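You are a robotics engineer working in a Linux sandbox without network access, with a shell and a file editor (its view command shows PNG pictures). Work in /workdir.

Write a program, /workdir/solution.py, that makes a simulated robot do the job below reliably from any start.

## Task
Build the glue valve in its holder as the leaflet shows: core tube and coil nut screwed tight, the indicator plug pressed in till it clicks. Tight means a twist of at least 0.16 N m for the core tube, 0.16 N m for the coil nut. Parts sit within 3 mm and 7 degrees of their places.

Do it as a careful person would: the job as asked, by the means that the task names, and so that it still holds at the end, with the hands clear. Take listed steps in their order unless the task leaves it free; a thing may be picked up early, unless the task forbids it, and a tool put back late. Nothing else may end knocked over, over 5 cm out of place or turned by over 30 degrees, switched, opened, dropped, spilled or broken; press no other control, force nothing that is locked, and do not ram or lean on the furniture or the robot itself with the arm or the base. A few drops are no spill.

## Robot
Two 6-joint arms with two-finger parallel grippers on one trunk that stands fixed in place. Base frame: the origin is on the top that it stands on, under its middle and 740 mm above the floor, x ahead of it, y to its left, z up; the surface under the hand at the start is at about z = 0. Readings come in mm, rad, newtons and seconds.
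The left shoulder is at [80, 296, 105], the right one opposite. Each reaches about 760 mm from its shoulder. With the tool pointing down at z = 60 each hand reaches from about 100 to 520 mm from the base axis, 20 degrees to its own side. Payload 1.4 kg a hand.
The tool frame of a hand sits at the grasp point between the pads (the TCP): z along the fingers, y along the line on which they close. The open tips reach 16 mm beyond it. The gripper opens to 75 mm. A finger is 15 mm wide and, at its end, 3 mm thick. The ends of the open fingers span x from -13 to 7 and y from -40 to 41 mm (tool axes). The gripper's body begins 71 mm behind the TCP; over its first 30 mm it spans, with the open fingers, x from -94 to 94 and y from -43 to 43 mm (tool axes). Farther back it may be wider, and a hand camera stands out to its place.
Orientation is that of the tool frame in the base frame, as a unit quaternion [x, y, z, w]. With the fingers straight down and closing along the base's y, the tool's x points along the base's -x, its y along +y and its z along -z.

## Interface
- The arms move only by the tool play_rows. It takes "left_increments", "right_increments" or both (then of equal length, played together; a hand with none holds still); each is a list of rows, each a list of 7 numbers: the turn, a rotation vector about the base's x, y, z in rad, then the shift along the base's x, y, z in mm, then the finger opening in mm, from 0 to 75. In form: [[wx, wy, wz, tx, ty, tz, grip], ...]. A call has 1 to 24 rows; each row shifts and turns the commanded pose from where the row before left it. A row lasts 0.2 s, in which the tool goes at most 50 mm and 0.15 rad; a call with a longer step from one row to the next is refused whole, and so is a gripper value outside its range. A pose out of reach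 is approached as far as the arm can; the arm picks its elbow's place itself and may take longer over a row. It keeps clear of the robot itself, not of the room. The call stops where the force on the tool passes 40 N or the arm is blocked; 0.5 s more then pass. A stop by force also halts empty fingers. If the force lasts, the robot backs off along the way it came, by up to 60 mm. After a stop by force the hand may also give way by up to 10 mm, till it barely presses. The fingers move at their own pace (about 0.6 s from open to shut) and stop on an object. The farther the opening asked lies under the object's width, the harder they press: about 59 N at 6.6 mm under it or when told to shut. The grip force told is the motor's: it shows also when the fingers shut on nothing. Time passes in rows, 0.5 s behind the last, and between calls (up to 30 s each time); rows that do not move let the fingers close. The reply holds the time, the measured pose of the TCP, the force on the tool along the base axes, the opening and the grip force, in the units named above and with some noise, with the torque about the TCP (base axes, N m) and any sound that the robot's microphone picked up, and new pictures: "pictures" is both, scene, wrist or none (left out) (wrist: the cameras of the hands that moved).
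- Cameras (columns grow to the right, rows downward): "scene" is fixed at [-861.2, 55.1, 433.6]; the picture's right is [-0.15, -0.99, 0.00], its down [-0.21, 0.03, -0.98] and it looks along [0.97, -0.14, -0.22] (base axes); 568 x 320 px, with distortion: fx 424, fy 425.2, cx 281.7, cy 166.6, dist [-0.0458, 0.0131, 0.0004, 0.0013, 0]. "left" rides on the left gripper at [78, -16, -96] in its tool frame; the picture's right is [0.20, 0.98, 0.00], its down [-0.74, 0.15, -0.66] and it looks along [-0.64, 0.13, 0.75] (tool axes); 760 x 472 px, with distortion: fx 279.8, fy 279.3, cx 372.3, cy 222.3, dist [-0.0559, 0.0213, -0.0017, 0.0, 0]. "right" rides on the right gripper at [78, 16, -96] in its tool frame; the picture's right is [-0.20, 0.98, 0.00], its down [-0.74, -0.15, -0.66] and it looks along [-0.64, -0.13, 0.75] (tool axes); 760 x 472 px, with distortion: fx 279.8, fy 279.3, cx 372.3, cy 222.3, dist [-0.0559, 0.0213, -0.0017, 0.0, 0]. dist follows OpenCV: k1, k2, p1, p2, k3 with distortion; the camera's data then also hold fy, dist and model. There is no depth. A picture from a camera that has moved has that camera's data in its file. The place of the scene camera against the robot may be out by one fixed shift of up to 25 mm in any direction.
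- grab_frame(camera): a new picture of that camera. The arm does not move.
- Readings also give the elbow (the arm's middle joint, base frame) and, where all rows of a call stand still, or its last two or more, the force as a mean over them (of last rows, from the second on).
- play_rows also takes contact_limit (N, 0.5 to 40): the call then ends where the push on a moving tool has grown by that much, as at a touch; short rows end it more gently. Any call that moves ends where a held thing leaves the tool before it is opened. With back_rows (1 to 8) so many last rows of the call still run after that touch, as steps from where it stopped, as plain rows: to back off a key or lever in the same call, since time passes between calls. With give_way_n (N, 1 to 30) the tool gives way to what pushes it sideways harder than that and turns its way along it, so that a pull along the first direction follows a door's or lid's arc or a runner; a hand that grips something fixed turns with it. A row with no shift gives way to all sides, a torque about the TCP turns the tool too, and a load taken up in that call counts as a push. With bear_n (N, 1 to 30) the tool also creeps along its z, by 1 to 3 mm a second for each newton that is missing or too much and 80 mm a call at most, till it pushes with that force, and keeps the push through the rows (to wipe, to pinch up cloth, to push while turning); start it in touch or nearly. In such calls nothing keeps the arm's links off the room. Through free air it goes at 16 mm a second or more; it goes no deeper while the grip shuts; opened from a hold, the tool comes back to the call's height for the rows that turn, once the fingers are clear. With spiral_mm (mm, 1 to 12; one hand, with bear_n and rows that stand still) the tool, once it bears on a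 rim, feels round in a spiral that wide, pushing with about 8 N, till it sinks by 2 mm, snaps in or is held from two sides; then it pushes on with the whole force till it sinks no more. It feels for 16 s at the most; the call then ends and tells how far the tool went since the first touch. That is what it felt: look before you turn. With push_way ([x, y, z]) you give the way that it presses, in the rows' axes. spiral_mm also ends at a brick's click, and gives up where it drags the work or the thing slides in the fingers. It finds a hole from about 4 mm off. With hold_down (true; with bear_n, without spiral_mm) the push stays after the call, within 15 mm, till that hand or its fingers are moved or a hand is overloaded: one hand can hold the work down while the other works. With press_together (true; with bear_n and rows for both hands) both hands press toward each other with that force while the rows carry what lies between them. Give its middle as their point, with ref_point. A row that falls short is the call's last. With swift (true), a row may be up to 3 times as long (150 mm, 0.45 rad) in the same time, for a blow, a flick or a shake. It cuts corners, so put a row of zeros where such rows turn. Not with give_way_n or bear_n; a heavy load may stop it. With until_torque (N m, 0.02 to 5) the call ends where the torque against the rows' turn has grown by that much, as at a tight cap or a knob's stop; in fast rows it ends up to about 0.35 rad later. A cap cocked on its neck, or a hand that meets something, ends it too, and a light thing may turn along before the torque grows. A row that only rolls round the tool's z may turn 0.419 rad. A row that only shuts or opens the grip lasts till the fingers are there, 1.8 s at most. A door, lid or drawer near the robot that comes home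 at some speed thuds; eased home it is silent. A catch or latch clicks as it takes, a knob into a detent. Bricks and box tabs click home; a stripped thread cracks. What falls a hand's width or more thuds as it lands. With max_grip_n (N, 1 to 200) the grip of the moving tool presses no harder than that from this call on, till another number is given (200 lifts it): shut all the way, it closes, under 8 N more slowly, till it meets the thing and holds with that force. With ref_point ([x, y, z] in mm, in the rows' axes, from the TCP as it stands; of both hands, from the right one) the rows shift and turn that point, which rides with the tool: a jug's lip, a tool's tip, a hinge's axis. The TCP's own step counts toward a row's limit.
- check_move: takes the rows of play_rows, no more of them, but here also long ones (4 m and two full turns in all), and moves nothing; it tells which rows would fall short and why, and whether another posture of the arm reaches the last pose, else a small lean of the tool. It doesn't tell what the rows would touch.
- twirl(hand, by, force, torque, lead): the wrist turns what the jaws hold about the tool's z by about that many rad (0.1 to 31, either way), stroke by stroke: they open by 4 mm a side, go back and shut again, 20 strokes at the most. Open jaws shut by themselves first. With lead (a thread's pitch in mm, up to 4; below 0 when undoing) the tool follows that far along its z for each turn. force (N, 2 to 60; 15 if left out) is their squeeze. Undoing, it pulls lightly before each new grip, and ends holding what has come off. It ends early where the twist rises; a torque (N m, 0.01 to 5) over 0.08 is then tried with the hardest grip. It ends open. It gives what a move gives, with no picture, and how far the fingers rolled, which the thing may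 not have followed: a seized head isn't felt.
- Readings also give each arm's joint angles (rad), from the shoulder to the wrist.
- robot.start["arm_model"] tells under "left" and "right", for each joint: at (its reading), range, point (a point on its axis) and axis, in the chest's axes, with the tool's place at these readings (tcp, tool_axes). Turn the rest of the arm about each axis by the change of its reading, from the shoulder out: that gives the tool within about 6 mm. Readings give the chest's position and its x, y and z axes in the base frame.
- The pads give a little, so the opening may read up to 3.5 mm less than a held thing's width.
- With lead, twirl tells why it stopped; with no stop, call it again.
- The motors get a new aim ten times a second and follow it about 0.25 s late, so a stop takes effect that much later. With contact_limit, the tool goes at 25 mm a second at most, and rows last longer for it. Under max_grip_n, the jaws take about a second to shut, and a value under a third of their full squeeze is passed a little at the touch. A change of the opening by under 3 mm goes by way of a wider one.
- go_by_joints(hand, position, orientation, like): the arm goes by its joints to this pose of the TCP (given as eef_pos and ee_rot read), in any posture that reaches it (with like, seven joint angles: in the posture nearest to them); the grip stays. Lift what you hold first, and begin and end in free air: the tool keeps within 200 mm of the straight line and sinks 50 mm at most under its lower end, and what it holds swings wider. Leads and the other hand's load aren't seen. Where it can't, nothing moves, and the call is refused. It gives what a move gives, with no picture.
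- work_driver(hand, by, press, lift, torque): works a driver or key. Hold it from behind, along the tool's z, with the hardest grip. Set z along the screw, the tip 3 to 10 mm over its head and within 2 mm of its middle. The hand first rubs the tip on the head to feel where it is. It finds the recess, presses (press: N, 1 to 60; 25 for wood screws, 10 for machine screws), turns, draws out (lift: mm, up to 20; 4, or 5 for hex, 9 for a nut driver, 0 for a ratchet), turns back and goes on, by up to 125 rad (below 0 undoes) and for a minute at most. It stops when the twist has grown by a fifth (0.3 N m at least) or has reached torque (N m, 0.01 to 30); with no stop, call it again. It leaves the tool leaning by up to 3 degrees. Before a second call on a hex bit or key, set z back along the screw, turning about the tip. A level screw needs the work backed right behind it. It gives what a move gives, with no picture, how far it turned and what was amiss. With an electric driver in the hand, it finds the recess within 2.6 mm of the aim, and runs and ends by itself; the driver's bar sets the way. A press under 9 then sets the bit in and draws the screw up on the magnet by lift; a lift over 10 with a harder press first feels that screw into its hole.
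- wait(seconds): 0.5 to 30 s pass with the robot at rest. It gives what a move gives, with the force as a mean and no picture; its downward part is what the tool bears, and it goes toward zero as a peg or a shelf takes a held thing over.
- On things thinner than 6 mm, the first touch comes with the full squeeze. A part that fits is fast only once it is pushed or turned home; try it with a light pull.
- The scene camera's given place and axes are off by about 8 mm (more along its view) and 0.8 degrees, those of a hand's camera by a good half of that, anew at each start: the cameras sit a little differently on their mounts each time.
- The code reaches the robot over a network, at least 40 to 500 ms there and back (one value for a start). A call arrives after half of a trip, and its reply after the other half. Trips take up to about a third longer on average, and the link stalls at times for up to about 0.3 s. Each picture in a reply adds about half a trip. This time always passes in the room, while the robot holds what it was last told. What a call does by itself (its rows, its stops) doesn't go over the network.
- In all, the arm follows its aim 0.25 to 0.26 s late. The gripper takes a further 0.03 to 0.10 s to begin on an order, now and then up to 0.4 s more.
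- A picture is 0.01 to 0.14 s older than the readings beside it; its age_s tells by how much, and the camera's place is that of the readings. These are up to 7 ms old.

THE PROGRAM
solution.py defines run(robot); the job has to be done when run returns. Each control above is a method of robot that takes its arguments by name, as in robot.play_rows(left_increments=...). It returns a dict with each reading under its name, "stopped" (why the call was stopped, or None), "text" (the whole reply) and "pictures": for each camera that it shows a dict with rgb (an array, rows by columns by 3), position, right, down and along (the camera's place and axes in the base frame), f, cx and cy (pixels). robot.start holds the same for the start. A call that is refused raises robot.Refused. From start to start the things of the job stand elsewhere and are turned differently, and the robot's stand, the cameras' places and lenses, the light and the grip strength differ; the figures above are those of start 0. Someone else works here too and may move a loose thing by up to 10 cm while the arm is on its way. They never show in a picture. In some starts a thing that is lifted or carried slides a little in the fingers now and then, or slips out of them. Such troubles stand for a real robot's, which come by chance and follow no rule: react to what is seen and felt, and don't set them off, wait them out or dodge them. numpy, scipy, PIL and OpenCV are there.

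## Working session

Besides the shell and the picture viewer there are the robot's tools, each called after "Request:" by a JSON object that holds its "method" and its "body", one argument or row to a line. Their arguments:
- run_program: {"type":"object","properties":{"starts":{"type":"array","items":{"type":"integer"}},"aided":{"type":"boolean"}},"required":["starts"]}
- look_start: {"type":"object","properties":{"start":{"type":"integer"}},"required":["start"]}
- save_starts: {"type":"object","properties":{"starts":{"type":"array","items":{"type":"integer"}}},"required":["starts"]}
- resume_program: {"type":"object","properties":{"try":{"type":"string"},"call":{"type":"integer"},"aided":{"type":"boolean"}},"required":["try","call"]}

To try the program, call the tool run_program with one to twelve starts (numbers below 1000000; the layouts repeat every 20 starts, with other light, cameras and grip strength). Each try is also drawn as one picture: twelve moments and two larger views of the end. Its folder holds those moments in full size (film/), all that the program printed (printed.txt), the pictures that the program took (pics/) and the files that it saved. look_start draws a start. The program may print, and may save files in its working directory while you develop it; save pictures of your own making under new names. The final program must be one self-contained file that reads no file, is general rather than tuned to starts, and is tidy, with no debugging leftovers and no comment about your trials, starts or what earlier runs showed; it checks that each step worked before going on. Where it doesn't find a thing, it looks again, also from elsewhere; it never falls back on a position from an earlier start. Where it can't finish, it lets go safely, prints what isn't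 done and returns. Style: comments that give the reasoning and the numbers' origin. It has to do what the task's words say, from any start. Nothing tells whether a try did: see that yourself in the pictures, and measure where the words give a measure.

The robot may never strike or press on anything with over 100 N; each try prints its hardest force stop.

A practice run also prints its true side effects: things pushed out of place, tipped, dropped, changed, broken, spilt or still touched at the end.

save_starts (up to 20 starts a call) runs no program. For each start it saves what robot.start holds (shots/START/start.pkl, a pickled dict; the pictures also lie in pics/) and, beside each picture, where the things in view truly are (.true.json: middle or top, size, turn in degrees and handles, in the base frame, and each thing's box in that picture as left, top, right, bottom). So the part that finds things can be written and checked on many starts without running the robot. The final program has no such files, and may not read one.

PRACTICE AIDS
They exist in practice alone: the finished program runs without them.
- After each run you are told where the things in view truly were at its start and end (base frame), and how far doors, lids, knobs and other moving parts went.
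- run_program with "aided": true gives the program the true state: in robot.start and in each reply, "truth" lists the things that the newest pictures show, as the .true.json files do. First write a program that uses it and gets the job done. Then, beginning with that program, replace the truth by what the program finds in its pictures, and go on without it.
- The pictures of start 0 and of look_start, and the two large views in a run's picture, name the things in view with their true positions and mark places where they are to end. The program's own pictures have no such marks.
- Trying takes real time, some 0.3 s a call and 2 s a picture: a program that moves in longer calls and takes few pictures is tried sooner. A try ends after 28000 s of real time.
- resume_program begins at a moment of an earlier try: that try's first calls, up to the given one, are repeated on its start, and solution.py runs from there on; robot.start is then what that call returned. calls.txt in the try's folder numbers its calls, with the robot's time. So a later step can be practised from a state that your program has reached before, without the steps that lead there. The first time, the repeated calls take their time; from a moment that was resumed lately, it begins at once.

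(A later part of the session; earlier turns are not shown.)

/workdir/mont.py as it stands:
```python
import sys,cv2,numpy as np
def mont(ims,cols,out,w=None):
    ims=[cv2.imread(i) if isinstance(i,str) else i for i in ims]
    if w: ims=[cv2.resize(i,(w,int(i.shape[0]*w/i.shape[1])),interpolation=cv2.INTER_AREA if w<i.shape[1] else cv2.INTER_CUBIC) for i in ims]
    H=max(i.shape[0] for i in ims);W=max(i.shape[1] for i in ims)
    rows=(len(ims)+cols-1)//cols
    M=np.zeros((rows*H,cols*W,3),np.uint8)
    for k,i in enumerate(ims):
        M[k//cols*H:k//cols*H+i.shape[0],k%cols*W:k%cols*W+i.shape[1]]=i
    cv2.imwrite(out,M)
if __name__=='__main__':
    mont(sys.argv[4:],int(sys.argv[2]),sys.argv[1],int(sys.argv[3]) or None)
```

Request:
{"method": "run_program", "body": {
  "starts": [61,62,64,65,67,68,71,73,74,77],
  "aided": true
}}

```text
start 61: the program ran to its end; ended at 1541 s after 881 calls; force stops 0; side effects: none; picture: runs/047_start61/film.png
truly, at the start (base frame, mm): valve body middle [300.0, -29.0, 18.0], turned -7.0 degrees; brass nozzle middle [322.0, -193.0, 17.0], turned -150.0 degrees; armature needle middle [388.0, 204.0, 6.0], turned -157.0 degrees; return spring middle [444.0, -7.0, 33.0], turned -88.0 degrees; round coil middle [396.0, -423.0, 18.0], turned -64.0 degrees; core tube middle [267.0, 41.0, 33.0], turned 31.0 degrees; coil nut middle [270.0, -185.0, 8.0], turned -136.0 degrees; indicator plug middle [446.0, -51.0, 39.0], turned -88.0 degrees; leaflet middle [613.0, -111.0, 133.0], turned -93.0 degrees; shim carton middle [680.0, 250.0, 26.0], turned -90.0 degrees; valve parts block middle [443.0, 15.0, 15.0], turned -88.0 degrees; grease tub middle [680.0, -500.0, 37.0], turned -90.0 degrees
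truly, at the end (base frame, mm): valve body middle [375.0, -177.0, 44.0], turned -91.0 degrees; round coil middle [375.0, -157.0, 84.0], turned -91.0 degrees; core tube middle [375.0, -170.0, 85.0], turned -1.0 degrees; coil nut middle [375.0, -170.0, 111.0], turned -112.0 degrees; indicator plug middle [376.0, -137.0, 101.0], turned -91.0 degrees; exchange valve middle [295.0, 720.0, 23.0], turned -90.0 degrees; clogged element middle [365.0, -810.0, 32.0], turned -90.0 degrees
truly, parts that move: brown mailer right inner wall turns from 90 (shut) to 0 (open) degrees: 0 at the start, 0 to 0 on the way, 0 at the end
@136 plan needle 13.4 left lean -90.0 at [401. 185.   6.] [247. 123.   6.]
@481 The tube is tight: 0.38 N m.
@808 The nut is tight: 0.26 N m.
@862 ! play_rows None ['heard: snap']
@878 The valve is built.
@878 bod 26/0/-91 noz 14/0/-149 nee 38/1/150 spr 78/3/-105 tub 52/0/-1 coi 66/0/-91 nut 103/0/-112 plu 83/0/-91
@881 real 2093 cpu 175 sim 1541.3

start 62: the program ran to its end; ended at 1654 s after 939 calls; force stops 0; side effects: none; picture: runs/047_start62/film.png
truly, at the start (base frame, mm): valve body middle [281.0, 232.0, 18.0], turned -117.0 degrees; brass nozzle middle [377.0, 440.0, 17.0], turned 16.0 degrees; armature needle middle [316.0, 29.0, 6.0], turned 85.0 degrees; return spring middle [460.0, 344.0, 33.0], turned -99.0 degrees; round coil middle [408.0, -49.0, 18.0], turned 166.0 degrees; core tube middle [198.0, 145.0, 33.0], turned -53.0 degrees; coil nut middle [327.0, -13.0, 8.0], turned 8.0 degrees; indicator plug middle [453.0, 301.0, 39.0], turned -99.0 degrees; valve parts block middle [463.0, 366.0, 15.0], turned -99.0 degrees; clogged element middle [365.0, -510.0, 32.0], turned -90.0 degrees; leaflet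 middle [634.0, 130.0, 133.0], turned -90.0 degrees; grease tub middle [680.0, -200.0, 37.0], turned -90.0 degrees; shim carton middle [680.0, 550.0, 26.0], turned -90.0 degrees
truly, at the end (base frame, mm): valve body middle [375.0, 123.0, 44.0], turned -91.0 degrees; round coil middle [375.0, 143.0, 84.0], turned -90.0 degrees; core tube middle [375.0, 130.0, 85.0], turned -113.0 degrees; coil nut middle [375.0, 130.0, 111.0], turned 40.0 degrees; indicator plug middle [375.0, 163.0, 101.0], turned -92.0 degrees; clogged element middle [365.0, -510.0, 32.0], turned -90.0 degrees; filter cover middle [345.0, -710.0, 89.0], turned -90.0 degrees; valve parts block middle [463.0, 366.0, 15.0], turned -99.0 degrees
@141 plan needle 13.2 right lean 90.0 at [298.  32.   6.] [249. -88.   6.]
@433 The tube is tight: 0.42 N m.
@882 The nut is tight: 0.27 N m.
@922 ! play_rows None ['heard: snap']
@936 The valve is built.
@936 bod 26/0/-91 noz 14/0/-33 nee 38/1/121 spr 78/1/-133 tub 52/0/-113 coi 66/0/-90 nut 103/0/40 plu 83/0/-92
@939 real 2157 cpu 162 sim 1654.3

start 64: the program ran to its end; ended at 1470 s after 871 calls; force stops 0; side effects: none; picture: runs/047_start64/film.png
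truly, at the start (base frame, mm): valve body middle [429.0, 285.0, 18.0], turned 0.0 degrees; brass nozzle middle [496.0, 24.0, 17.0], turned 125.0 degrees; armature needle middle [285.0, -45.0, 6.0], turned -180.0 degrees; return spring middle [433.0, 111.0, 33.0], turned -86.0 degrees; core tube middle [157.0, 73.0, 33.0], turned -34.0 degrees; coil nut middle [453.0, 8.0, 8.0], turned 152.0 degrees; indicator plug middle [436.0, 67.0, 39.0], turned -86.0 degrees; valve parts block middle [432.0, 133.0, 15.0], turned -86.0 degrees; shim carton middle [680.0, 350.0, 26.0], turned -90.0 degrees; grease tub middle [680.0, -400.0, 37.0], turned -90.0 degrees; leaflet middle [634.0, -70.0, 133.0], turned -90.0 degrees
truly, at the end (base frame, mm): valve body middle [375.0, -77.0, 44.0], turned -91.0 degrees; round coil middle [375.0, -57.0, 84.0], turned -91.0 degrees; core tube middle [375.0, -70.0, 85.0], turned -99.0 degrees; coil nut middle [375.0, -70.0, 111.0], turned 158.0 degrees; indicator plug middle [376.0, -37.0, 101.0], turned -92.0 degrees; clogged element middle [365.0, -710.0, 32.0], turned -90.0 degrees
@167 needle: the needle is not seen where it was
@449 The tube is tight: 0.38 N m.
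@807 The nut is tight: 0.26 N m.
@851 ! play_rows None ['heard: snap']
@868 The valve is built.
@868 bod 26/0/-91 noz 14/0/115 nee 38/1/-1 spr 78/1/30 tub 52/0/-99 coi 66/0/-91 nut 103/0/158 plu 83/0/-92
@871 real 1969 cpu 168 sim 1469.5

start 65: the program ran to its end; ended at 1732 s after 906 calls; force stops 0; side effects: none; picture: runs/047_start65/film.png
truly, at the start (base frame, mm): valve body middle [306.0, 153.0, 18.0], turned -99.0 degrees; brass nozzle middle [449.0, 254.0, 17.0], turned -118.0 degrees; armature needle middle [331.0, -115.0, 6.0], turned 166.0 degrees; round coil middle [319.0, -215.0, 18.0], turned 176.0 degrees; core tube middle [228.0, 29.0, 33.0], turned 43.0 degrees; coil nut middle [204.0, -75.0, 8.0], turned 53.0 degrees; indicator plug middle [298.0, 227.0, 39.0], turned -100.0 degrees; valve parts block middle [309.0, 292.0, 15.0], turned -100.0 degrees; grease tub middle [630.0, -300.0, 37.0], turned -90.0 degrees; shim carton middle [630.0, 450.0, 26.0], turned -90.0 degrees; leaflet middle [559.0, -17.0, 133.0], turned -90.0 degrees; clogged element middle [315.0, -610.0, 32.0], turned -90.0 degrees
truly, at the end (base frame, mm): valve body middle [325.0, 23.0, 44.0], turned -91.0 degrees; round coil middle [325.0, 44.0, 84.0], turned -92.0 degrees; core tube middle [325.0, 30.0, 85.0], turned 10.0 degrees; coil nut middle [325.0, 30.0, 111.0], turned 130.0 degrees; indicator plug middle [326.0, 63.0, 101.0], turned -93.0 degrees; clogged element middle [315.0, -610.0, 32.0], turned -90.0 degrees; valve parts block middle [309.0, 292.0, 15.0], turned -100.0 degrees; filter cover middle [295.0, -810.0, 89.0], turned -90.0 degrees
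@147 plan needle 14.0 right lean 90.0 at [ 324. -139.    6.] [ 266. -156.    6.]
@158 needle: the needle is not seen where it was
@163 plan needle 14.2 left lean -83.0 at [ 255. -125.    6.] [ 227. -171.    6.]
@487 The tube is tight: 0.43 N m.
@851 The nut is tight: 0.26 N m.
@887 ! play_rows None ['heard: snap']
@903 The valve is built.
@903 bod 26/0/-91 noz 14/0/162 nee 38/1/-76 spr 78/1/53 tub 52/0/10 coi 66/0/-92 nut 103/0/130 plu 83/0/-93
@906 real 2187 cpu 197 sim 1731.7

start 67: the program ran to its end; ended at 1564 s after 895 calls; force stops 0; side effects: none; picture: runs/047_start67/film.png
truly, at the start (base frame, mm): valve body middle [247.0, 127.0, 18.0], turned 86.0 degrees; brass nozzle middle [422.0, 357.0, 17.0], turned 100.0 degrees; armature needle middle [459.0, -52.0, 6.0], turned -138.0 degrees; return spring middle [435.0, 167.0, 33.0], turned -54.0 degrees; round coil middle [407.0, -135.0, 18.0], turned -24.0 degrees; core tube middle [262.0, 36.0, 33.0], turned -157.0 degrees; coil nut middle [482.0, 54.0, 8.0], turned -162.0 degrees; indicator plug middle [461.0, 131.0, 39.0], turned -54.0 degrees; valve parts block middle [422.0, 185.0, 15.0], turned -54.0 degrees; grease tub middle [680.0, -300.0, 37.0], turned -90.0 degrees; clogged element middle [365.0, -610.0, 32.0], turned -90.0 degrees; shim carton middle [680.0, 450.0, 26.0], turned -90.0 degrees; leaflet middle [634.0, 30.0, 133.0], turned -90.0 degrees
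truly, at the end (base frame, mm): valve body middle [375.0, 23.0, 44.0], turned -91.0 degrees; round coil middle [375.0, 44.0, 84.0], turned -91.0 degrees; core tube middle [375.0, 30.0, 85.0], turned 165.0 degrees; coil nut middle [375.0, 30.0, 111.0], turned -145.0 degrees; indicator plug middle [376.0, 63.0, 101.0], turned -92.0 degrees; clogged element middle [365.0, -610.0, 32.0], turned -90.0 degrees; filter cover middle [345.0, -810.0, 89.0], turned -90.0 degrees
@44 plan body 7.5 right lean 8.0 at [235. 122.   0.] [209. -60.   0.]
@168 plan needle 14.1 right lean 98.0 at [466. -60.   6.] [ 222. -100.    6.]
@178 needle: the needle is not seen where it was
@183 plan needle 14.2 left lean -75.0 at [398. -98.   6.] [259. -96.   6.]
@504 The tube is tight: 0.44 N m.
@831 The nut is tight: 0.29 N m.
@876 ! play_rows None ['heard: snap']
@892 The valve is built.
@892 bod 26/0/-91 noz 14/0/58 nee 38/1/45 spr 78/1/-64 tub 52/0/165 coi 66/0/-91 nut 103/0/-145 plu 83/0/-92
@895 real 2138 cpu 195 sim 1563.9

start 68: the program ran to its end; ended at 1340 s after 817 calls; force stops 0; side effects: none; picture: runs/047_start68/film.png
truly, at the start (base frame, mm): valve body middle [249.0, 123.0, 18.0], turned -148.0 degrees; brass nozzle middle [223.0, 320.0, 17.0], turned -77.0 degrees; armature needle middle [243.0, 419.0, 6.0], turned -24.0 degrees; return spring middle [436.0, 374.0, 33.0], turned -53.0 degrees; round coil middle [334.0, -102.0, 18.0], turned -93.0 degrees; core tube middle [420.0, 239.0, 33.0], turned 140.0 degrees; coil nut middle [336.0, -16.0, 8.0], turned -177.0 degrees; indicator plug middle [463.0, 339.0, 39.0], turned -53.0 degrees; valve parts block middle [423.0, 392.0, 15.0], turned -53.0 degrees; clogged element middle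 [365.0, -510.0, 32.0], turned -90.0 degrees; leaflet middle [634.0, 130.0, 133.0], turned -90.0 degrees; grease tub middle [680.0, -200.0, 37.0], turned -90.0 degrees; shim carton middle [680.0, 550.0, 26.0], turned -90.0 degrees; filter cover middle [345.0, -710.0, 89.0], turned -90.0 degrees
truly, at the end (base frame, mm): valve body middle [375.0, 123.0, 44.0], turned -91.0 degrees; round coil middle [375.0, 144.0, 84.0], turned -90.0 degrees; core tube middle [375.0, 130.0, 85.0], turned 116.0 degrees; coil nut middle [375.0, 130.0, 111.0], turned -156.0 degrees; indicator plug middle [375.0, 163.0, 101.0], turned -91.0 degrees; clogged element middle [365.0, -510.0, 32.0], turned -90.0 degrees; valve parts block middle [423.0, 392.0, 15.0], turned -53.0 degrees; filter cover middle [345.0, -710.0, 89.0], turned -90.0 degrees
@436 The tube is tight: 0.44 N m.
@757 The nut is tight: 0.29 N m.
@798 ! play_rows None ['heard: snap']
@814 The valve is built.
@814 bod 26/0/-91 noz 14/0/-170 nee 38/1/139 spr 78/1/-100 tub 52/0/116 coi 66/0/-90 nut 103/0/-156 plu 83/0/-91
@817 real 1845 cpu 141 sim 1340.2

start 71: the program ran to its end; ended at 1709 s after 998 calls; force stops 0; side effects: none; picture: runs/047_start71/film.png
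truly, at the start (base frame, mm): valve body middle [543.0, 145.0, 18.0], turned 22.0 degrees; armature needle middle [247.0, -158.0, 6.0], turned 97.0 degrees; return spring middle [448.0, -5.0, 33.0], turned -75.0 degrees; round coil middle [478.0, -227.0, 18.0], turned -50.0 degrees; core tube middle [341.0, -344.0, 33.0], turned -14.0 degrees; coil nut middle [455.0, -292.0, 8.0], turned -6.0 degrees; indicator plug middle [459.0, -48.0, 39.0], turned -75.0 degrees; leaflet middle [634.0, -170.0, 133.0], turned -90.0 degrees; valve parts block middle [443.0, 16.0, 15.0], turned -75.0 degrees; shim carton middle [680.0, 250.0, 26.0], turned -90.0 degrees; grease tub middle [680.0, -500.0, 37.0], turned -90.0 degrees
truly, at the end (base frame, mm): valve body middle [375.0, -177.0, 44.0], turned -91.0 degrees; round coil middle [375.0, -156.0, 84.0], turned -90.0 degrees; core tube middle [375.0, -170.0, 85.0], turned 12.0 degrees; coil nut middle [375.0, -170.0, 111.0], turned 41.0 degrees; indicator plug middle [375.0, -137.0, 101.0], turned -91.0 degrees; clogged element middle [365.0, -810.0, 32.0], turned -90.0 degrees
truly, parts that move: brown mailer right inner wall turns from 90 (shut) to 0 (open) degrees: 0 at the start, 0 to 0 on the way, 0 at the end
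@44 plan body 7.9 left lean 15.0 at [534. 145.  -0.] [211.  75.   0.]
@264 plan needle 14.0 left lean 112.0 at [ 223. -160.    6.] [211.  58.   6.]
@588 The tube is tight: 0.55 N m.
@648 ! play_rows stopped in row 9 (right hand): the held thing left the tool; the commanded pose is now the measured one []
@649 nut: the right arm stopped: the nut slipped out
@928 The nut is tight: 0.25 N m.
@977 ! play_rows None ['heard: snap']
@995 The valve is built.
@995 bod 26/0/-91 noz 14/0/-147 nee 38/1/-145 spr 78/1/-88 tub 52/0/12 coi 66/0/-90 nut 103/0/41 plu 83/0/-91
@998 real 2148 cpu 172 sim 1708.8

start 73: the program ran to its end; ended at 2067 s after 846 calls; force stops 0; side effects: none; picture: runs/047_start73/film.png
truly, at the start (base frame, mm): valve body middle [434.0, 285.0, 18.0], turned 98.0 degrees; brass nozzle middle [217.0, 285.0, 17.0], turned 48.0 degrees; armature needle middle [451.0, 189.0, 6.0], turned 174.0 degrees; return spring middle [312.0, 315.0, 33.0], turned -93.0 degrees; round coil middle [422.0, 11.0, 18.0], turned 117.0 degrees; core tube middle [489.0, 70.0, 33.0], turned 72.0 degrees; coil nut middle [423.0, -88.0, 8.0], turned -26.0 degrees; indicator plug middle [310.0, 271.0, 39.0], turned -93.0 degrees; valve parts block middle [313.0, 336.0, 15.0], turned -93.0 degrees; clogged element middle [365.0, -510.0, 32.0], turned -90.0 degrees; leaflet middle [634.0, 130.0, 133.0], turned -90.0 degrees; grease tub middle [680.0, -200.0, 37.0], turned -90.0 degrees
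truly, at the end (base frame, mm): valve body middle [375.0, 123.0, 44.0], turned -90.0 degrees; armature needle middle [377.0, 132.0, 67.0], turned 145.0 degrees; round coil middle [422.0, 11.0, 18.0], turned 117.0 degrees; core tube middle [489.0, 70.0, 33.0], turned 72.0 degrees; valve parts block middle [313.0, 336.0, 15.0], turned -93.0 degrees; clogged element middle [365.0, -510.0, 32.0], turned -90.0 degrees; filter cover middle [345.0, -710.0, 89.0], turned -90.0 degrees
@61 ! play_rows stopped in row 8 (left hand): the held thing left the tool; the commanded pose is now the measured one []
@62 body: the left arm stopped: stopped in row 8 (left hand): the held thing left the tool; the commanded pose is now the measured one
@173 nozzle: the fingers closed to 19 mm on the nozzle
@239 needle: the needle did not stay in the valve
@287 spring: the spring did not stay in the valve
@465 spring: the spring is not to be found
@505 spring: neither hand can take the spring where it is
@678 spring: the spring is not to be found
@843 spring: the spring is not to be found
@843 Not done: spring, tube, coil, nut, plug (the spring is not in place)
@846 real 2350 cpu 611 sim 2067.2

start 74: the program ran to its end; ended at 2280 s after 1492 calls; force stops 0; side effects: none; picture: runs/047_start74/film.png
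truly, at the start (base frame, mm): valve body middle [414.0, -214.0, 18.0], turned -35.0 degrees; brass nozzle middle [487.0, 179.0, 17.0], turned 61.0 degrees; armature needle middle [568.0, 155.0, 6.0], turned -140.0 degrees; return spring middle [336.0, 119.0, 33.0], turned -105.0 degrees; round coil middle [160.0, -101.0, 18.0], turned 118.0 degrees; core tube middle [316.0, -177.0, 33.0], turned -67.0 degrees; coil nut middle [261.0, -22.0, 8.0], turned 74.0 degrees; indicator plug middle [325.0, 77.0, 39.0], turned -105.0 degrees; valve parts block middle [341.0, 141.0, 15.0], turned -105.0 degrees; leaflet middle [622.0, -118.0, 133.0], turned -92.0 degrees; shim carton middle [680.0, 350.0, 26.0], turned -90.0 degrees; grease tub middle [680.0, -400.0, 37.0], turned -90.0 degrees; clogged element middle [365.0, -710.0, 32.0], turned -90.0 degrees
truly, at the end (base frame, mm): valve body middle [375.0, -77.0, 44.0], turned -91.0 degrees; round coil middle [375.0, -57.0, 84.0], turned -89.0 degrees; core tube middle [375.0, -70.0, 85.0], turned 83.0 degrees; coil nut middle [375.0, -70.0, 111.0], turned 61.0 degrees; indicator plug middle [375.0, -37.0, 101.0], turned -89.0 degrees; clogged element middle [365.0, -710.0, 32.0], turned -90.0 degrees; valve parts block middle [342.0, 141.0, 15.0], turned -105.0 degrees
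@44 plan body 7.5 right lean 0.0 at [ 399. -217.   -0.] [ 219. -230.    0.]
@79 ! play_rows None ["right hand out of reach, approached as far as the arm can: row 16 (row 16: the arm would meet the robot's body; short by 1.0 mm and 0.07 rad)"]
@79 body: the right arm stopped: it fell short of its aim
@521 The tube is tight: 0.40 N m.
@990 coil: the coil does not go in
@1006 plan coil 7.8 right lean -15.0 at [ 193. -309.   -0.] [ 218. -238.    0.]
@1412 The nut is tight: 0.27 N m.
@1472 ! play_rows None ['heard: snap']
@1488 The valve is built.
@1488 bod 26/0/-91 noz 14/0/6 nee 38/1/110 spr 78/1/43 tub 52/0/83 coi 66/0/-89 nut 103/0/61 plu 83/0/-89
@1491 real 2870 cpu 222 sim 2280.4

start 77: the program ran to its end; ended at 1767 s after 949 calls; force stops 0; side effects: none; picture: runs/047_start77/film.png
truly, at the start (base frame, mm): valve body middle [202.0, -3.0, 18.0], turned -176.0 degrees; brass nozzle middle [441.0, 25.0, 17.0], turned 56.0 degrees; armature needle middle [225.0, 61.0, 6.0], turned -86.0 degrees; round coil middle [369.0, -182.0, 18.0], turned -166.0 degrees; core tube middle [220.0, -99.0, 33.0], turned -29.0 degrees; coil nut middle [358.0, 101.0, 8.0], turned 34.0 degrees; indicator plug middle [216.0, 156.0, 39.0], turned -107.0 degrees; valve parts block middle [235.0, 220.0, 15.0], turned -107.0 degrees; grease tub middle [630.0, -350.0, 37.0], turned -90.0 degrees; shim carton middle [630.0, 400.0, 26.0], turned -90.0 degrees; leaflet middle [584.0, -20.0, 133.0], turned -90.0 degrees
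truly, at the end (base frame, mm): valve body middle [325.0, -27.0, 44.0], turned -91.0 degrees; round coil middle [325.0, -7.0, 84.0], turned -92.0 degrees; core tube middle [325.0, -20.0, 85.0], turned 163.0 degrees; coil nut middle [325.0, -20.0, 111.0], turned 68.0 degrees; indicator plug middle [326.0, 13.0, 101.0], turned -92.0 degrees; valve parts block middle [235.0, 219.0, 15.0], turned -107.0 degrees; clogged element middle [315.0, -660.0, 32.0], turned -90.0 degrees; filter cover middle [295.0, -860.0, 89.0], turned -90.0 degrees; exchange valve middle [245.0, 870.0, 23.0], turned -90.0 degrees
@447 ! play_rows stopped in row 4 (right hand): the held thing left the tool; the commanded pose is now the measured one []
@448 tube: the right arm stopped: stopped in row 4 (right hand): the held thing left the tool; the commanded pose is now the measured one
@502 The tube is tight: 0.37 N m.
@883 The nut is tight: 0.27 N m.
@929 ! play_rows None ['heard: snap']
@946 The valve is built.
@946 bod 26/0/-91 noz 14/0/72 nee 38/1/73 spr 78/1/-94 tub 52/0/163 coi 66/0/-92 nut 103/0/68 plu 83/0/-92
@949 real 2241 cpu 156 sim 1766.5
```

```bash
cd /workdir; awk '$1+0>=140 || /\*\*\*|plan|find|lookout/' runs/047_start73/trace.txt | sed -n 12,130p | cut -c1-210
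```

```text
*** ! play_rows stopped in row 8 (left hand): the held thing left the tool; the commanded pose is now the measured one []
*** body: the left arm stopped: stopped in row 8 (left hand): the held thing left the tool; the commanded pose is now the measured one
find body 1 None ([432.0, 285.0, 18.0], 0)
68 lookout (no body)
lookout [405. 298.  10.] ('left', array([334., 298., 187.]))
find body 2 (np.float64(0.48), np.int64(1), array([432., 289.,  18.]), np.float64(1.0)) ([432.0, 285.0, 18.0], 0)
72 lookout (no body)
lookout [432. 288.  17.] ('left', array([390., 133., 115.]))
find body 3 (np.float64(0.86), np.int64(2), array([431., 289.,  18.]), np.float64(1.0)) ([432.0, 285.0, 18.0], 0)
plan body 5.4 left lean -7.0 at [433. 281.  -0.] None
*** ok body 114 26.0 0
plan nozzle 4.5 left lean 0.0 at [217. 288.  -0.] None
148 l hover nozzle hol=0.57/1.1 noz=0.53/0.4 bod=0.50/0.9 | xy [0.36 0.28] depth -2.7 sd [0.28 0.23 0.44] z 42.5 tilt 0.1 | true [375, 130, 60] foot 43 tilt 1 yaw 68
149 r hover nozzle hol=0.56/0.6 bod=0.42/0.2 | xy [0.35 0.28] depth -2.7 sd [0.3  0.25 0.44] z 42.5 tilt 0.2 | true [375, 130, 60] foot 43 tilt 1 yaw 68
151 l insert nozzle hol=0.58/1.2 noz=0.52/0.6 bod=0.48/0.8 | xy [-0.03 -0.35] depth 3.4 sd [0.25 0.2  0.41] z 36.4 tilt 0.8 | true [375, 130, 54] foot 37 tilt 2 yaw 68
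155 bring (no nozzle)
162 lookout (no nozzle)
lookout [375. 132.  64.] ('left', array([383., 100., 249.]))
plan nozzle 5.3 left lean 8.0 at [375. 132.  34.] None
166 l expect nozzle hol=0.73/0.9 bod=0.64/0.8 noz=0.59/2.2 | xy [-0.53 -4.31] depth 6.6 sd [0.77 0.38 1.05] z 33.2 tilt 0.8 | true [375, 130, 31] foot 14 tilt 0 yaw 66
169 l expect nozzle hol=0.74/1.0 bod=0.64/0.5 noz=0.47/1.5 | xy [-0.5 -4.2] depth 7.2 sd [0.75 0.3  0.97] z 32.6 tilt 0.9 | true [375, 130, 31] foot 14 tilt 0 yaw 66
172 l expect nozzle hol=0.74/1.2 bod=0.54/0.7 noz=0.38/1.3 | xy [-0.46 -3.95] depth 7.7 sd [0.73 0.27 0.89] z 32.0 tilt 1.0 | true [375, 130, 31] foot 14 tilt 0 yaw 66
*** nozzle: the fingers closed to 19 mm on the nozzle
179 lookout (no nozzle)
lookout [375. 132.  64.] ('left', array([262., 245., 165.]))
183 lookout (no nozzle)
lookout [375. 132.  53.] ('left', array([304., 133., 230.]))
*** ok nozzle 183 14.0 0
plan needle 9.6 left lean -52.0 at [449. 167.   6.] None
187 l expect needle hol=0.56/0.9 nee=0.50/0.5 |  z 6.4 tilt 90.0 | true [451, 189, 6] foot 0 tilt 90 yaw 174
190 l expect needle hol=0.52/1.4 nee=0.54/1.8 |  z 6.4 tilt 90.0 | true [451, 189, 6] foot 0 tilt 90 yaw 174
195 l expect needle hol=0.50/1.7 nee=0.45/1.3 |  z 6.4 tilt 90.0 | true [451, 189, 6] foot 0 tilt 90 yaw 174
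197 l seize needle hol=0.51/1.4 nee=0.51/0.7 |  z 6.4 tilt 89.8 | true [451, 189, 6] foot 0 tilt 90 yaw 174
199 l expect needle hol=0.50/0.7 nee=0.55/0.5 |  z 37.6 tilt 89.7 | true [452, 189, 38] foot 31 tilt 90 yaw 174
203 l expect needle hol=0.70/2.0 nee=0.50/3.6 bod=0.56/0.9 | xy [-10.06   3.9 ] depth -28.1 sd [0.64 0.59 2.39] z 74.2 tilt 11.2 | true [378, 139, 97] foot 72 tilt 15 yaw 157
212 l hover needle hol=0.77/1.8 bod=0.53/1.4 nee=0.69/2.7 | xy [-2.19  3.07] depth 0.5 sd [0.45 0.38 2.73] z 45.6 tilt 10.5 | true [375, 129, 71] foot 46 tilt 4 yaw 157
219 l hover needle hol=0.80/1.4 bod=0.58/1.6 nee=0.65/1.3 | xy [0.13 0.  ] depth -0.3 sd [0.23 0.32 2.22] z 46.2 tilt 0.3 | true [373, 129, 74] foot 49 tilt 7 yaw 155
222 l hover needle hol=0.82/0.8 bod=0.58/1.5 nee=0.62/1.1 | xy [0.58 0.25] depth -2.4 sd [0.22 0.3  1.96] z 48.3 tilt 0.5 | true [373, 129, 77] foot 52 tilt 7 yaw 155
224 l insert needle hol=0.81/0.9 bod=0.59/1.4 nee=0.66/0.7 | xy [-0.28  0.18] depth 3.3 sd [0.19 0.26 1.79] z 42.6 tilt 0.8 | true [373, 129, 72] foot 47 tilt 7 yaw 155
226 l insert needle hol=0.80/1.0 bod=0.60/1.6 nee=0.59/0.8 | xy [-0.84  0.77] depth 3.7 sd [0.19 0.26 1.66] z 42.2 tilt 0.6 | true [374, 130, 72] foot 47 tilt 7 yaw 154
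230 bring (no needle)
235 lookout (no needle)
lookout [376. 132.  80.] ('left', array([202., 177., 145.]))
239 lookout (no needle)
lookout [376. 132.  80.] ('left', array([375., 312., 145.]))
*** needle: the needle did not stay in the valve
243 lookout (no needle)
lookout [375. 132.  80.] ('left', array([251., 258., 146.]))
247 lookout (no needle)
lookout [375. 132.  80.] ('left', array([222.,  41., 145.]))
*** ok needle 247 42.0 28
plan spring 4.5 left lean -15.0 at [311. 317.  24.] None
251 l expect spring spr=0.91/0.3 |  z 23.9 tilt 0.0 | true [312, 315, 33] foot 24 tilt 0 yaw -93
254 l expect spring spr=0.76/0.5 |  z 23.9 tilt 0.0 | true [312, 315, 33] foot 24 tilt 0 yaw -93
257 l expect spring spr=0.65/0.7 |  z 23.9 tilt 0.0 | true [312, 315, 33] foot 24 tilt 0 yaw -93
259 l seize spring spr=0.60/0.2 |  z 23.9 tilt 0.1 | true [312, 315, 33] foot 24 tilt 0 yaw -93
261 l expect spring spr=0.57/0.3 |  z 54.8 tilt 0.3 | true [311, 314, 64] foot 55 tilt 0 yaw -93
265 l expect spring hol=0.66/1.0 spr=0.50/0.4 nee=0.29/0.8 | xy [-1.41 -0.46] depth -16.1 sd [1.69 1.22 0.8 ] z 100.6 tilt 0.4 | true [374, 132, 109] foot 100 tilt 1 yaw 80
272 l hover spring hol=0.67/1.2 spr=0.52/0.3 nee=0.13/1.9 | xy [ 0.33 -0.23] depth -3.2 sd [1.36 1.   0.78] z 87.8 tilt 0.5 | true [374, 130, 96] foot 87 tilt 1 yaw 80
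274 l insert spring hol=0.64/2.7 spr=0.53/0.2 nee=0.27/1.8 | xy [ 1.24 -1.99] depth 5.8 sd [1.14 0.85 0.74] z 78.7 tilt 1.2 | true [372, 129, 87] foot 78 tilt 1 yaw 80
278 bring (no spring)
283 lookout (no spring)
lookout [374. 133.  97.] ('left', array([202., 179., 163.]))
287 lookout (no spring)
lookout [374. 133.  97.] ('left', array([374., 312., 162.]))
*** spring: the spring did not stay in the valve
291 lookout (no spring)
lookout [372. 132.  97.] ('left', array([247., 259., 164.]))
295 lookout (no spring)
lookout [372. 132.  97.] ('left', array([217.,  43., 163.]))
find spring 1 None ([363.0, 114.0, 58.0], 91)
299 lookout (no spring)
lookout [372. 131.  10.] ('left', array([255., 198., 209.]))
find spring 2 None ([363.0, 114.0, 58.0], 91)
303 lookout (no spring)
lookout [342. 131.  10.] ('left', array([281., 169., 187.]))
find spring 3 (np.float64(0.29), np.int64(1), array([390.,  94.,  14.]), np.float64(0.0)) ([363.0, 114.0, 58.0], 91)
307 lookout (no spring)
lookout [388.  90.  14.] ('left', array([361., -11., 172.]))
find spring 4 (np.float64(0.26), np.int64(1), array([397.,  88.,  14.]), np.float64(0.0)) ([363.0, 114.0, 58.0], 91)
311 lookout (no spring)
lookout [393.  84.  14.] ('left', array([199., 137., 141.]))
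find spring 5 (np.float64(0.18), np.int64(1), array([399.,  90.,   8.]), np.float64(0.3)) ([363.0, 114.0, 58.0], 91)
315 lookout (no spring)
lookout [372. 101.  10.] ('left', array([334.,  38., 188.]))
find spring 6 (np.float64(0.11), np.int64(1), array([397.,  90.,   8.]), np.float64(-0.3)) ([363.0, 114.0, 58.0], 91)
320 lookout (no spring)
lookout [402.  91.   7.] ('left', array([353., 143., 184.]))
find spring 7 (np.float64(0.08), np.int64(1), array([398.,  88.,  14.]), np.float64(0.0)) ([363.0, 114.0, 58.0], 91)
324 lookout (no spring)
lookout [394.  84.  14.] ('left', array([175.,  26.,  95.]))
find spring 8 None ([363.0, 114.0, 58.0], 91)
329 lookout (no spring)
lookout [372. 161.  10.] ('left', array([371., 296., 143.]))
find spring 9 (np.float64(-0.15), np.int64(1), array([440., 120.,   6.]), np.float64(0.0)) ([363.0, 114.0, 58.0], 91)
333 lookout (no spring)
lookout [342. 161.  10.] ('left', array([250., 215., 167.]))
find spring 10 None ([363.0, 114.0, 58.0], 91)
337 lookout (no spring)
lookout [402. 161.  10.] ('left', array([402., 297., 143.]))
find spring 1 None ([363.0, 114.0, 58.0], 91)
341 lookout (no spring)
lookout [375. 132.  10.] ('left', array([260., 200., 209.]))
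find spring 2 None ([363.0, 114.0, 58.0], 91)
345 lookout (no spring)
lookout [285. 222.  10.] ('left', array([213., 220., 186.]))
find spring 3 None ([363.0, 114.0, 58.0], 91)
349 lookout (no spring)
lookout [195. 222.  10.] ('left', array([166., 239., 198.]))
find spring 4 None ([363.0, 114.0, 58.0], 91)
353 lookout (no spring)
lookout [285. 312.  10.] ('left', array([215., 311., 187.]))
find spring 5 (np.float64(0.03), np.int64(1), array([443., 105.,   6.]), np.float64(0.0)) ([363.0, 114.0, 58.0], 91)
357 lookout (no spring)
lookout [443. 110.   6.] ('left', array([299., -34., 135.]))
find spring 6 None ([363.0, 114.0, 58.0], 91)
364 lookout (no spring)
lookout [ 285. -228.   10.] ('right', array([ 255., -238.,  198.]))
find spring 7 None ([363.0, 114.0, 58.0], 91)
```

View /workdir/runs/047_start73/film.png

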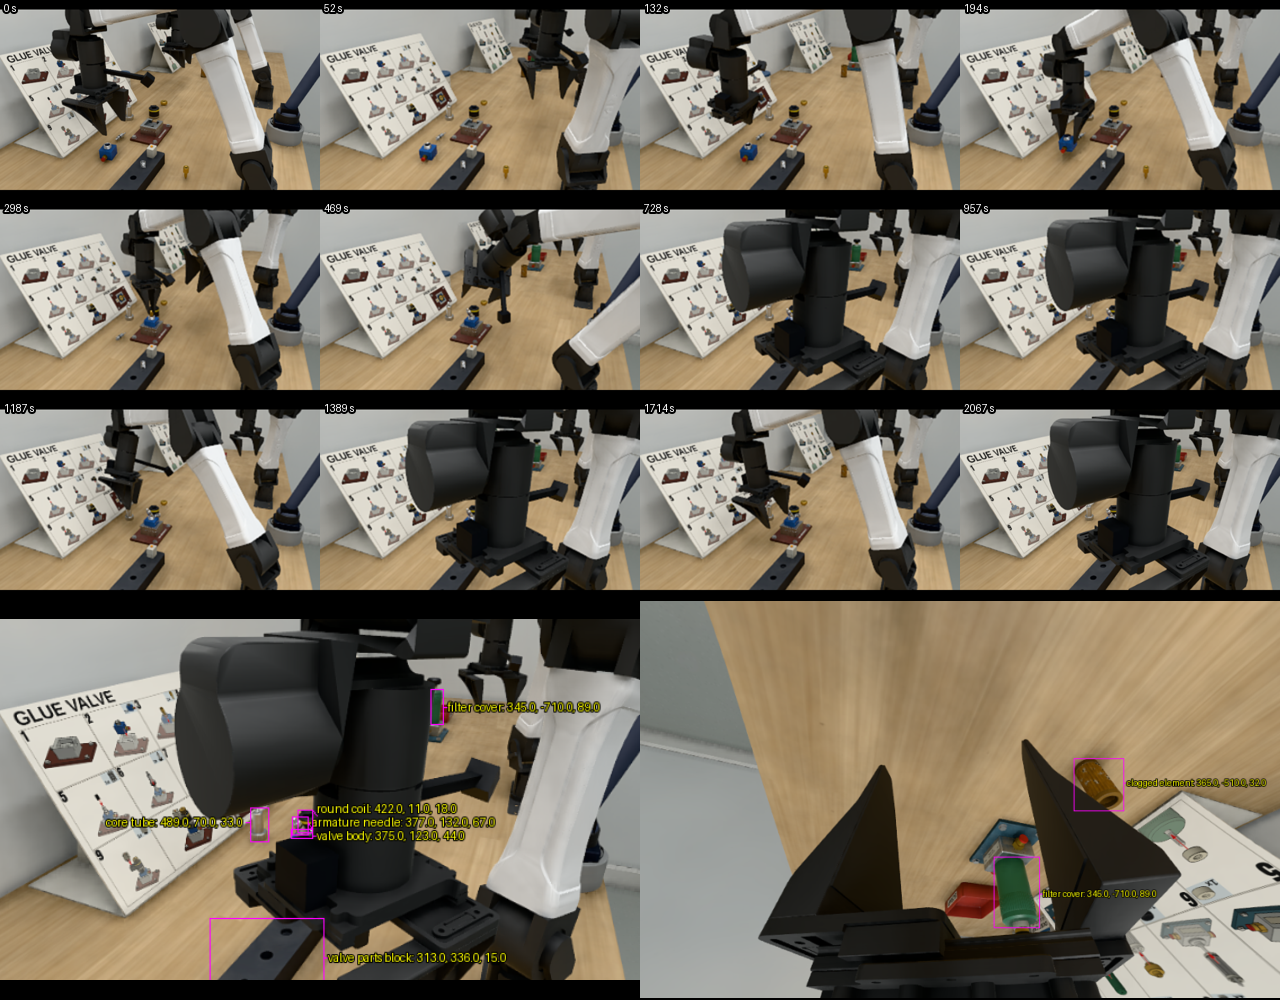

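```bash
cd /workdir; cat m.sh; ./m.sh 047_start73 199-287
```

```text
# m.sh RUNDIR n1 n2 ... (or a-b) -> v/a.png
cd /workdir; python3 - "$@" <<'P'
import sys,glob,os
from mont import mont
d=glob.glob('runs/'+sys.argv[1]+'*')[0]; have=sorted(int(f[:-4]) for f in os.listdir(d+'/o')); N=[]
for a in sys.argv[2:]:
    lo,hi=(a.split('-')*2)[:2]; N+=[n for n in have if int(lo)<=n<=int(hi)]
N=N or have; mont([f'{d}/o/{n:04d}.jpg' for n in N[:15]],min(5,len(N)),'v/a.png',360); print(N)
P
[199, 203, 212, 219, 222, 224, 226, 230, 235, 239, 243, 247, 251, 254, 257, 259, 261, 265, 272, 274, 278, 283, 287]
```

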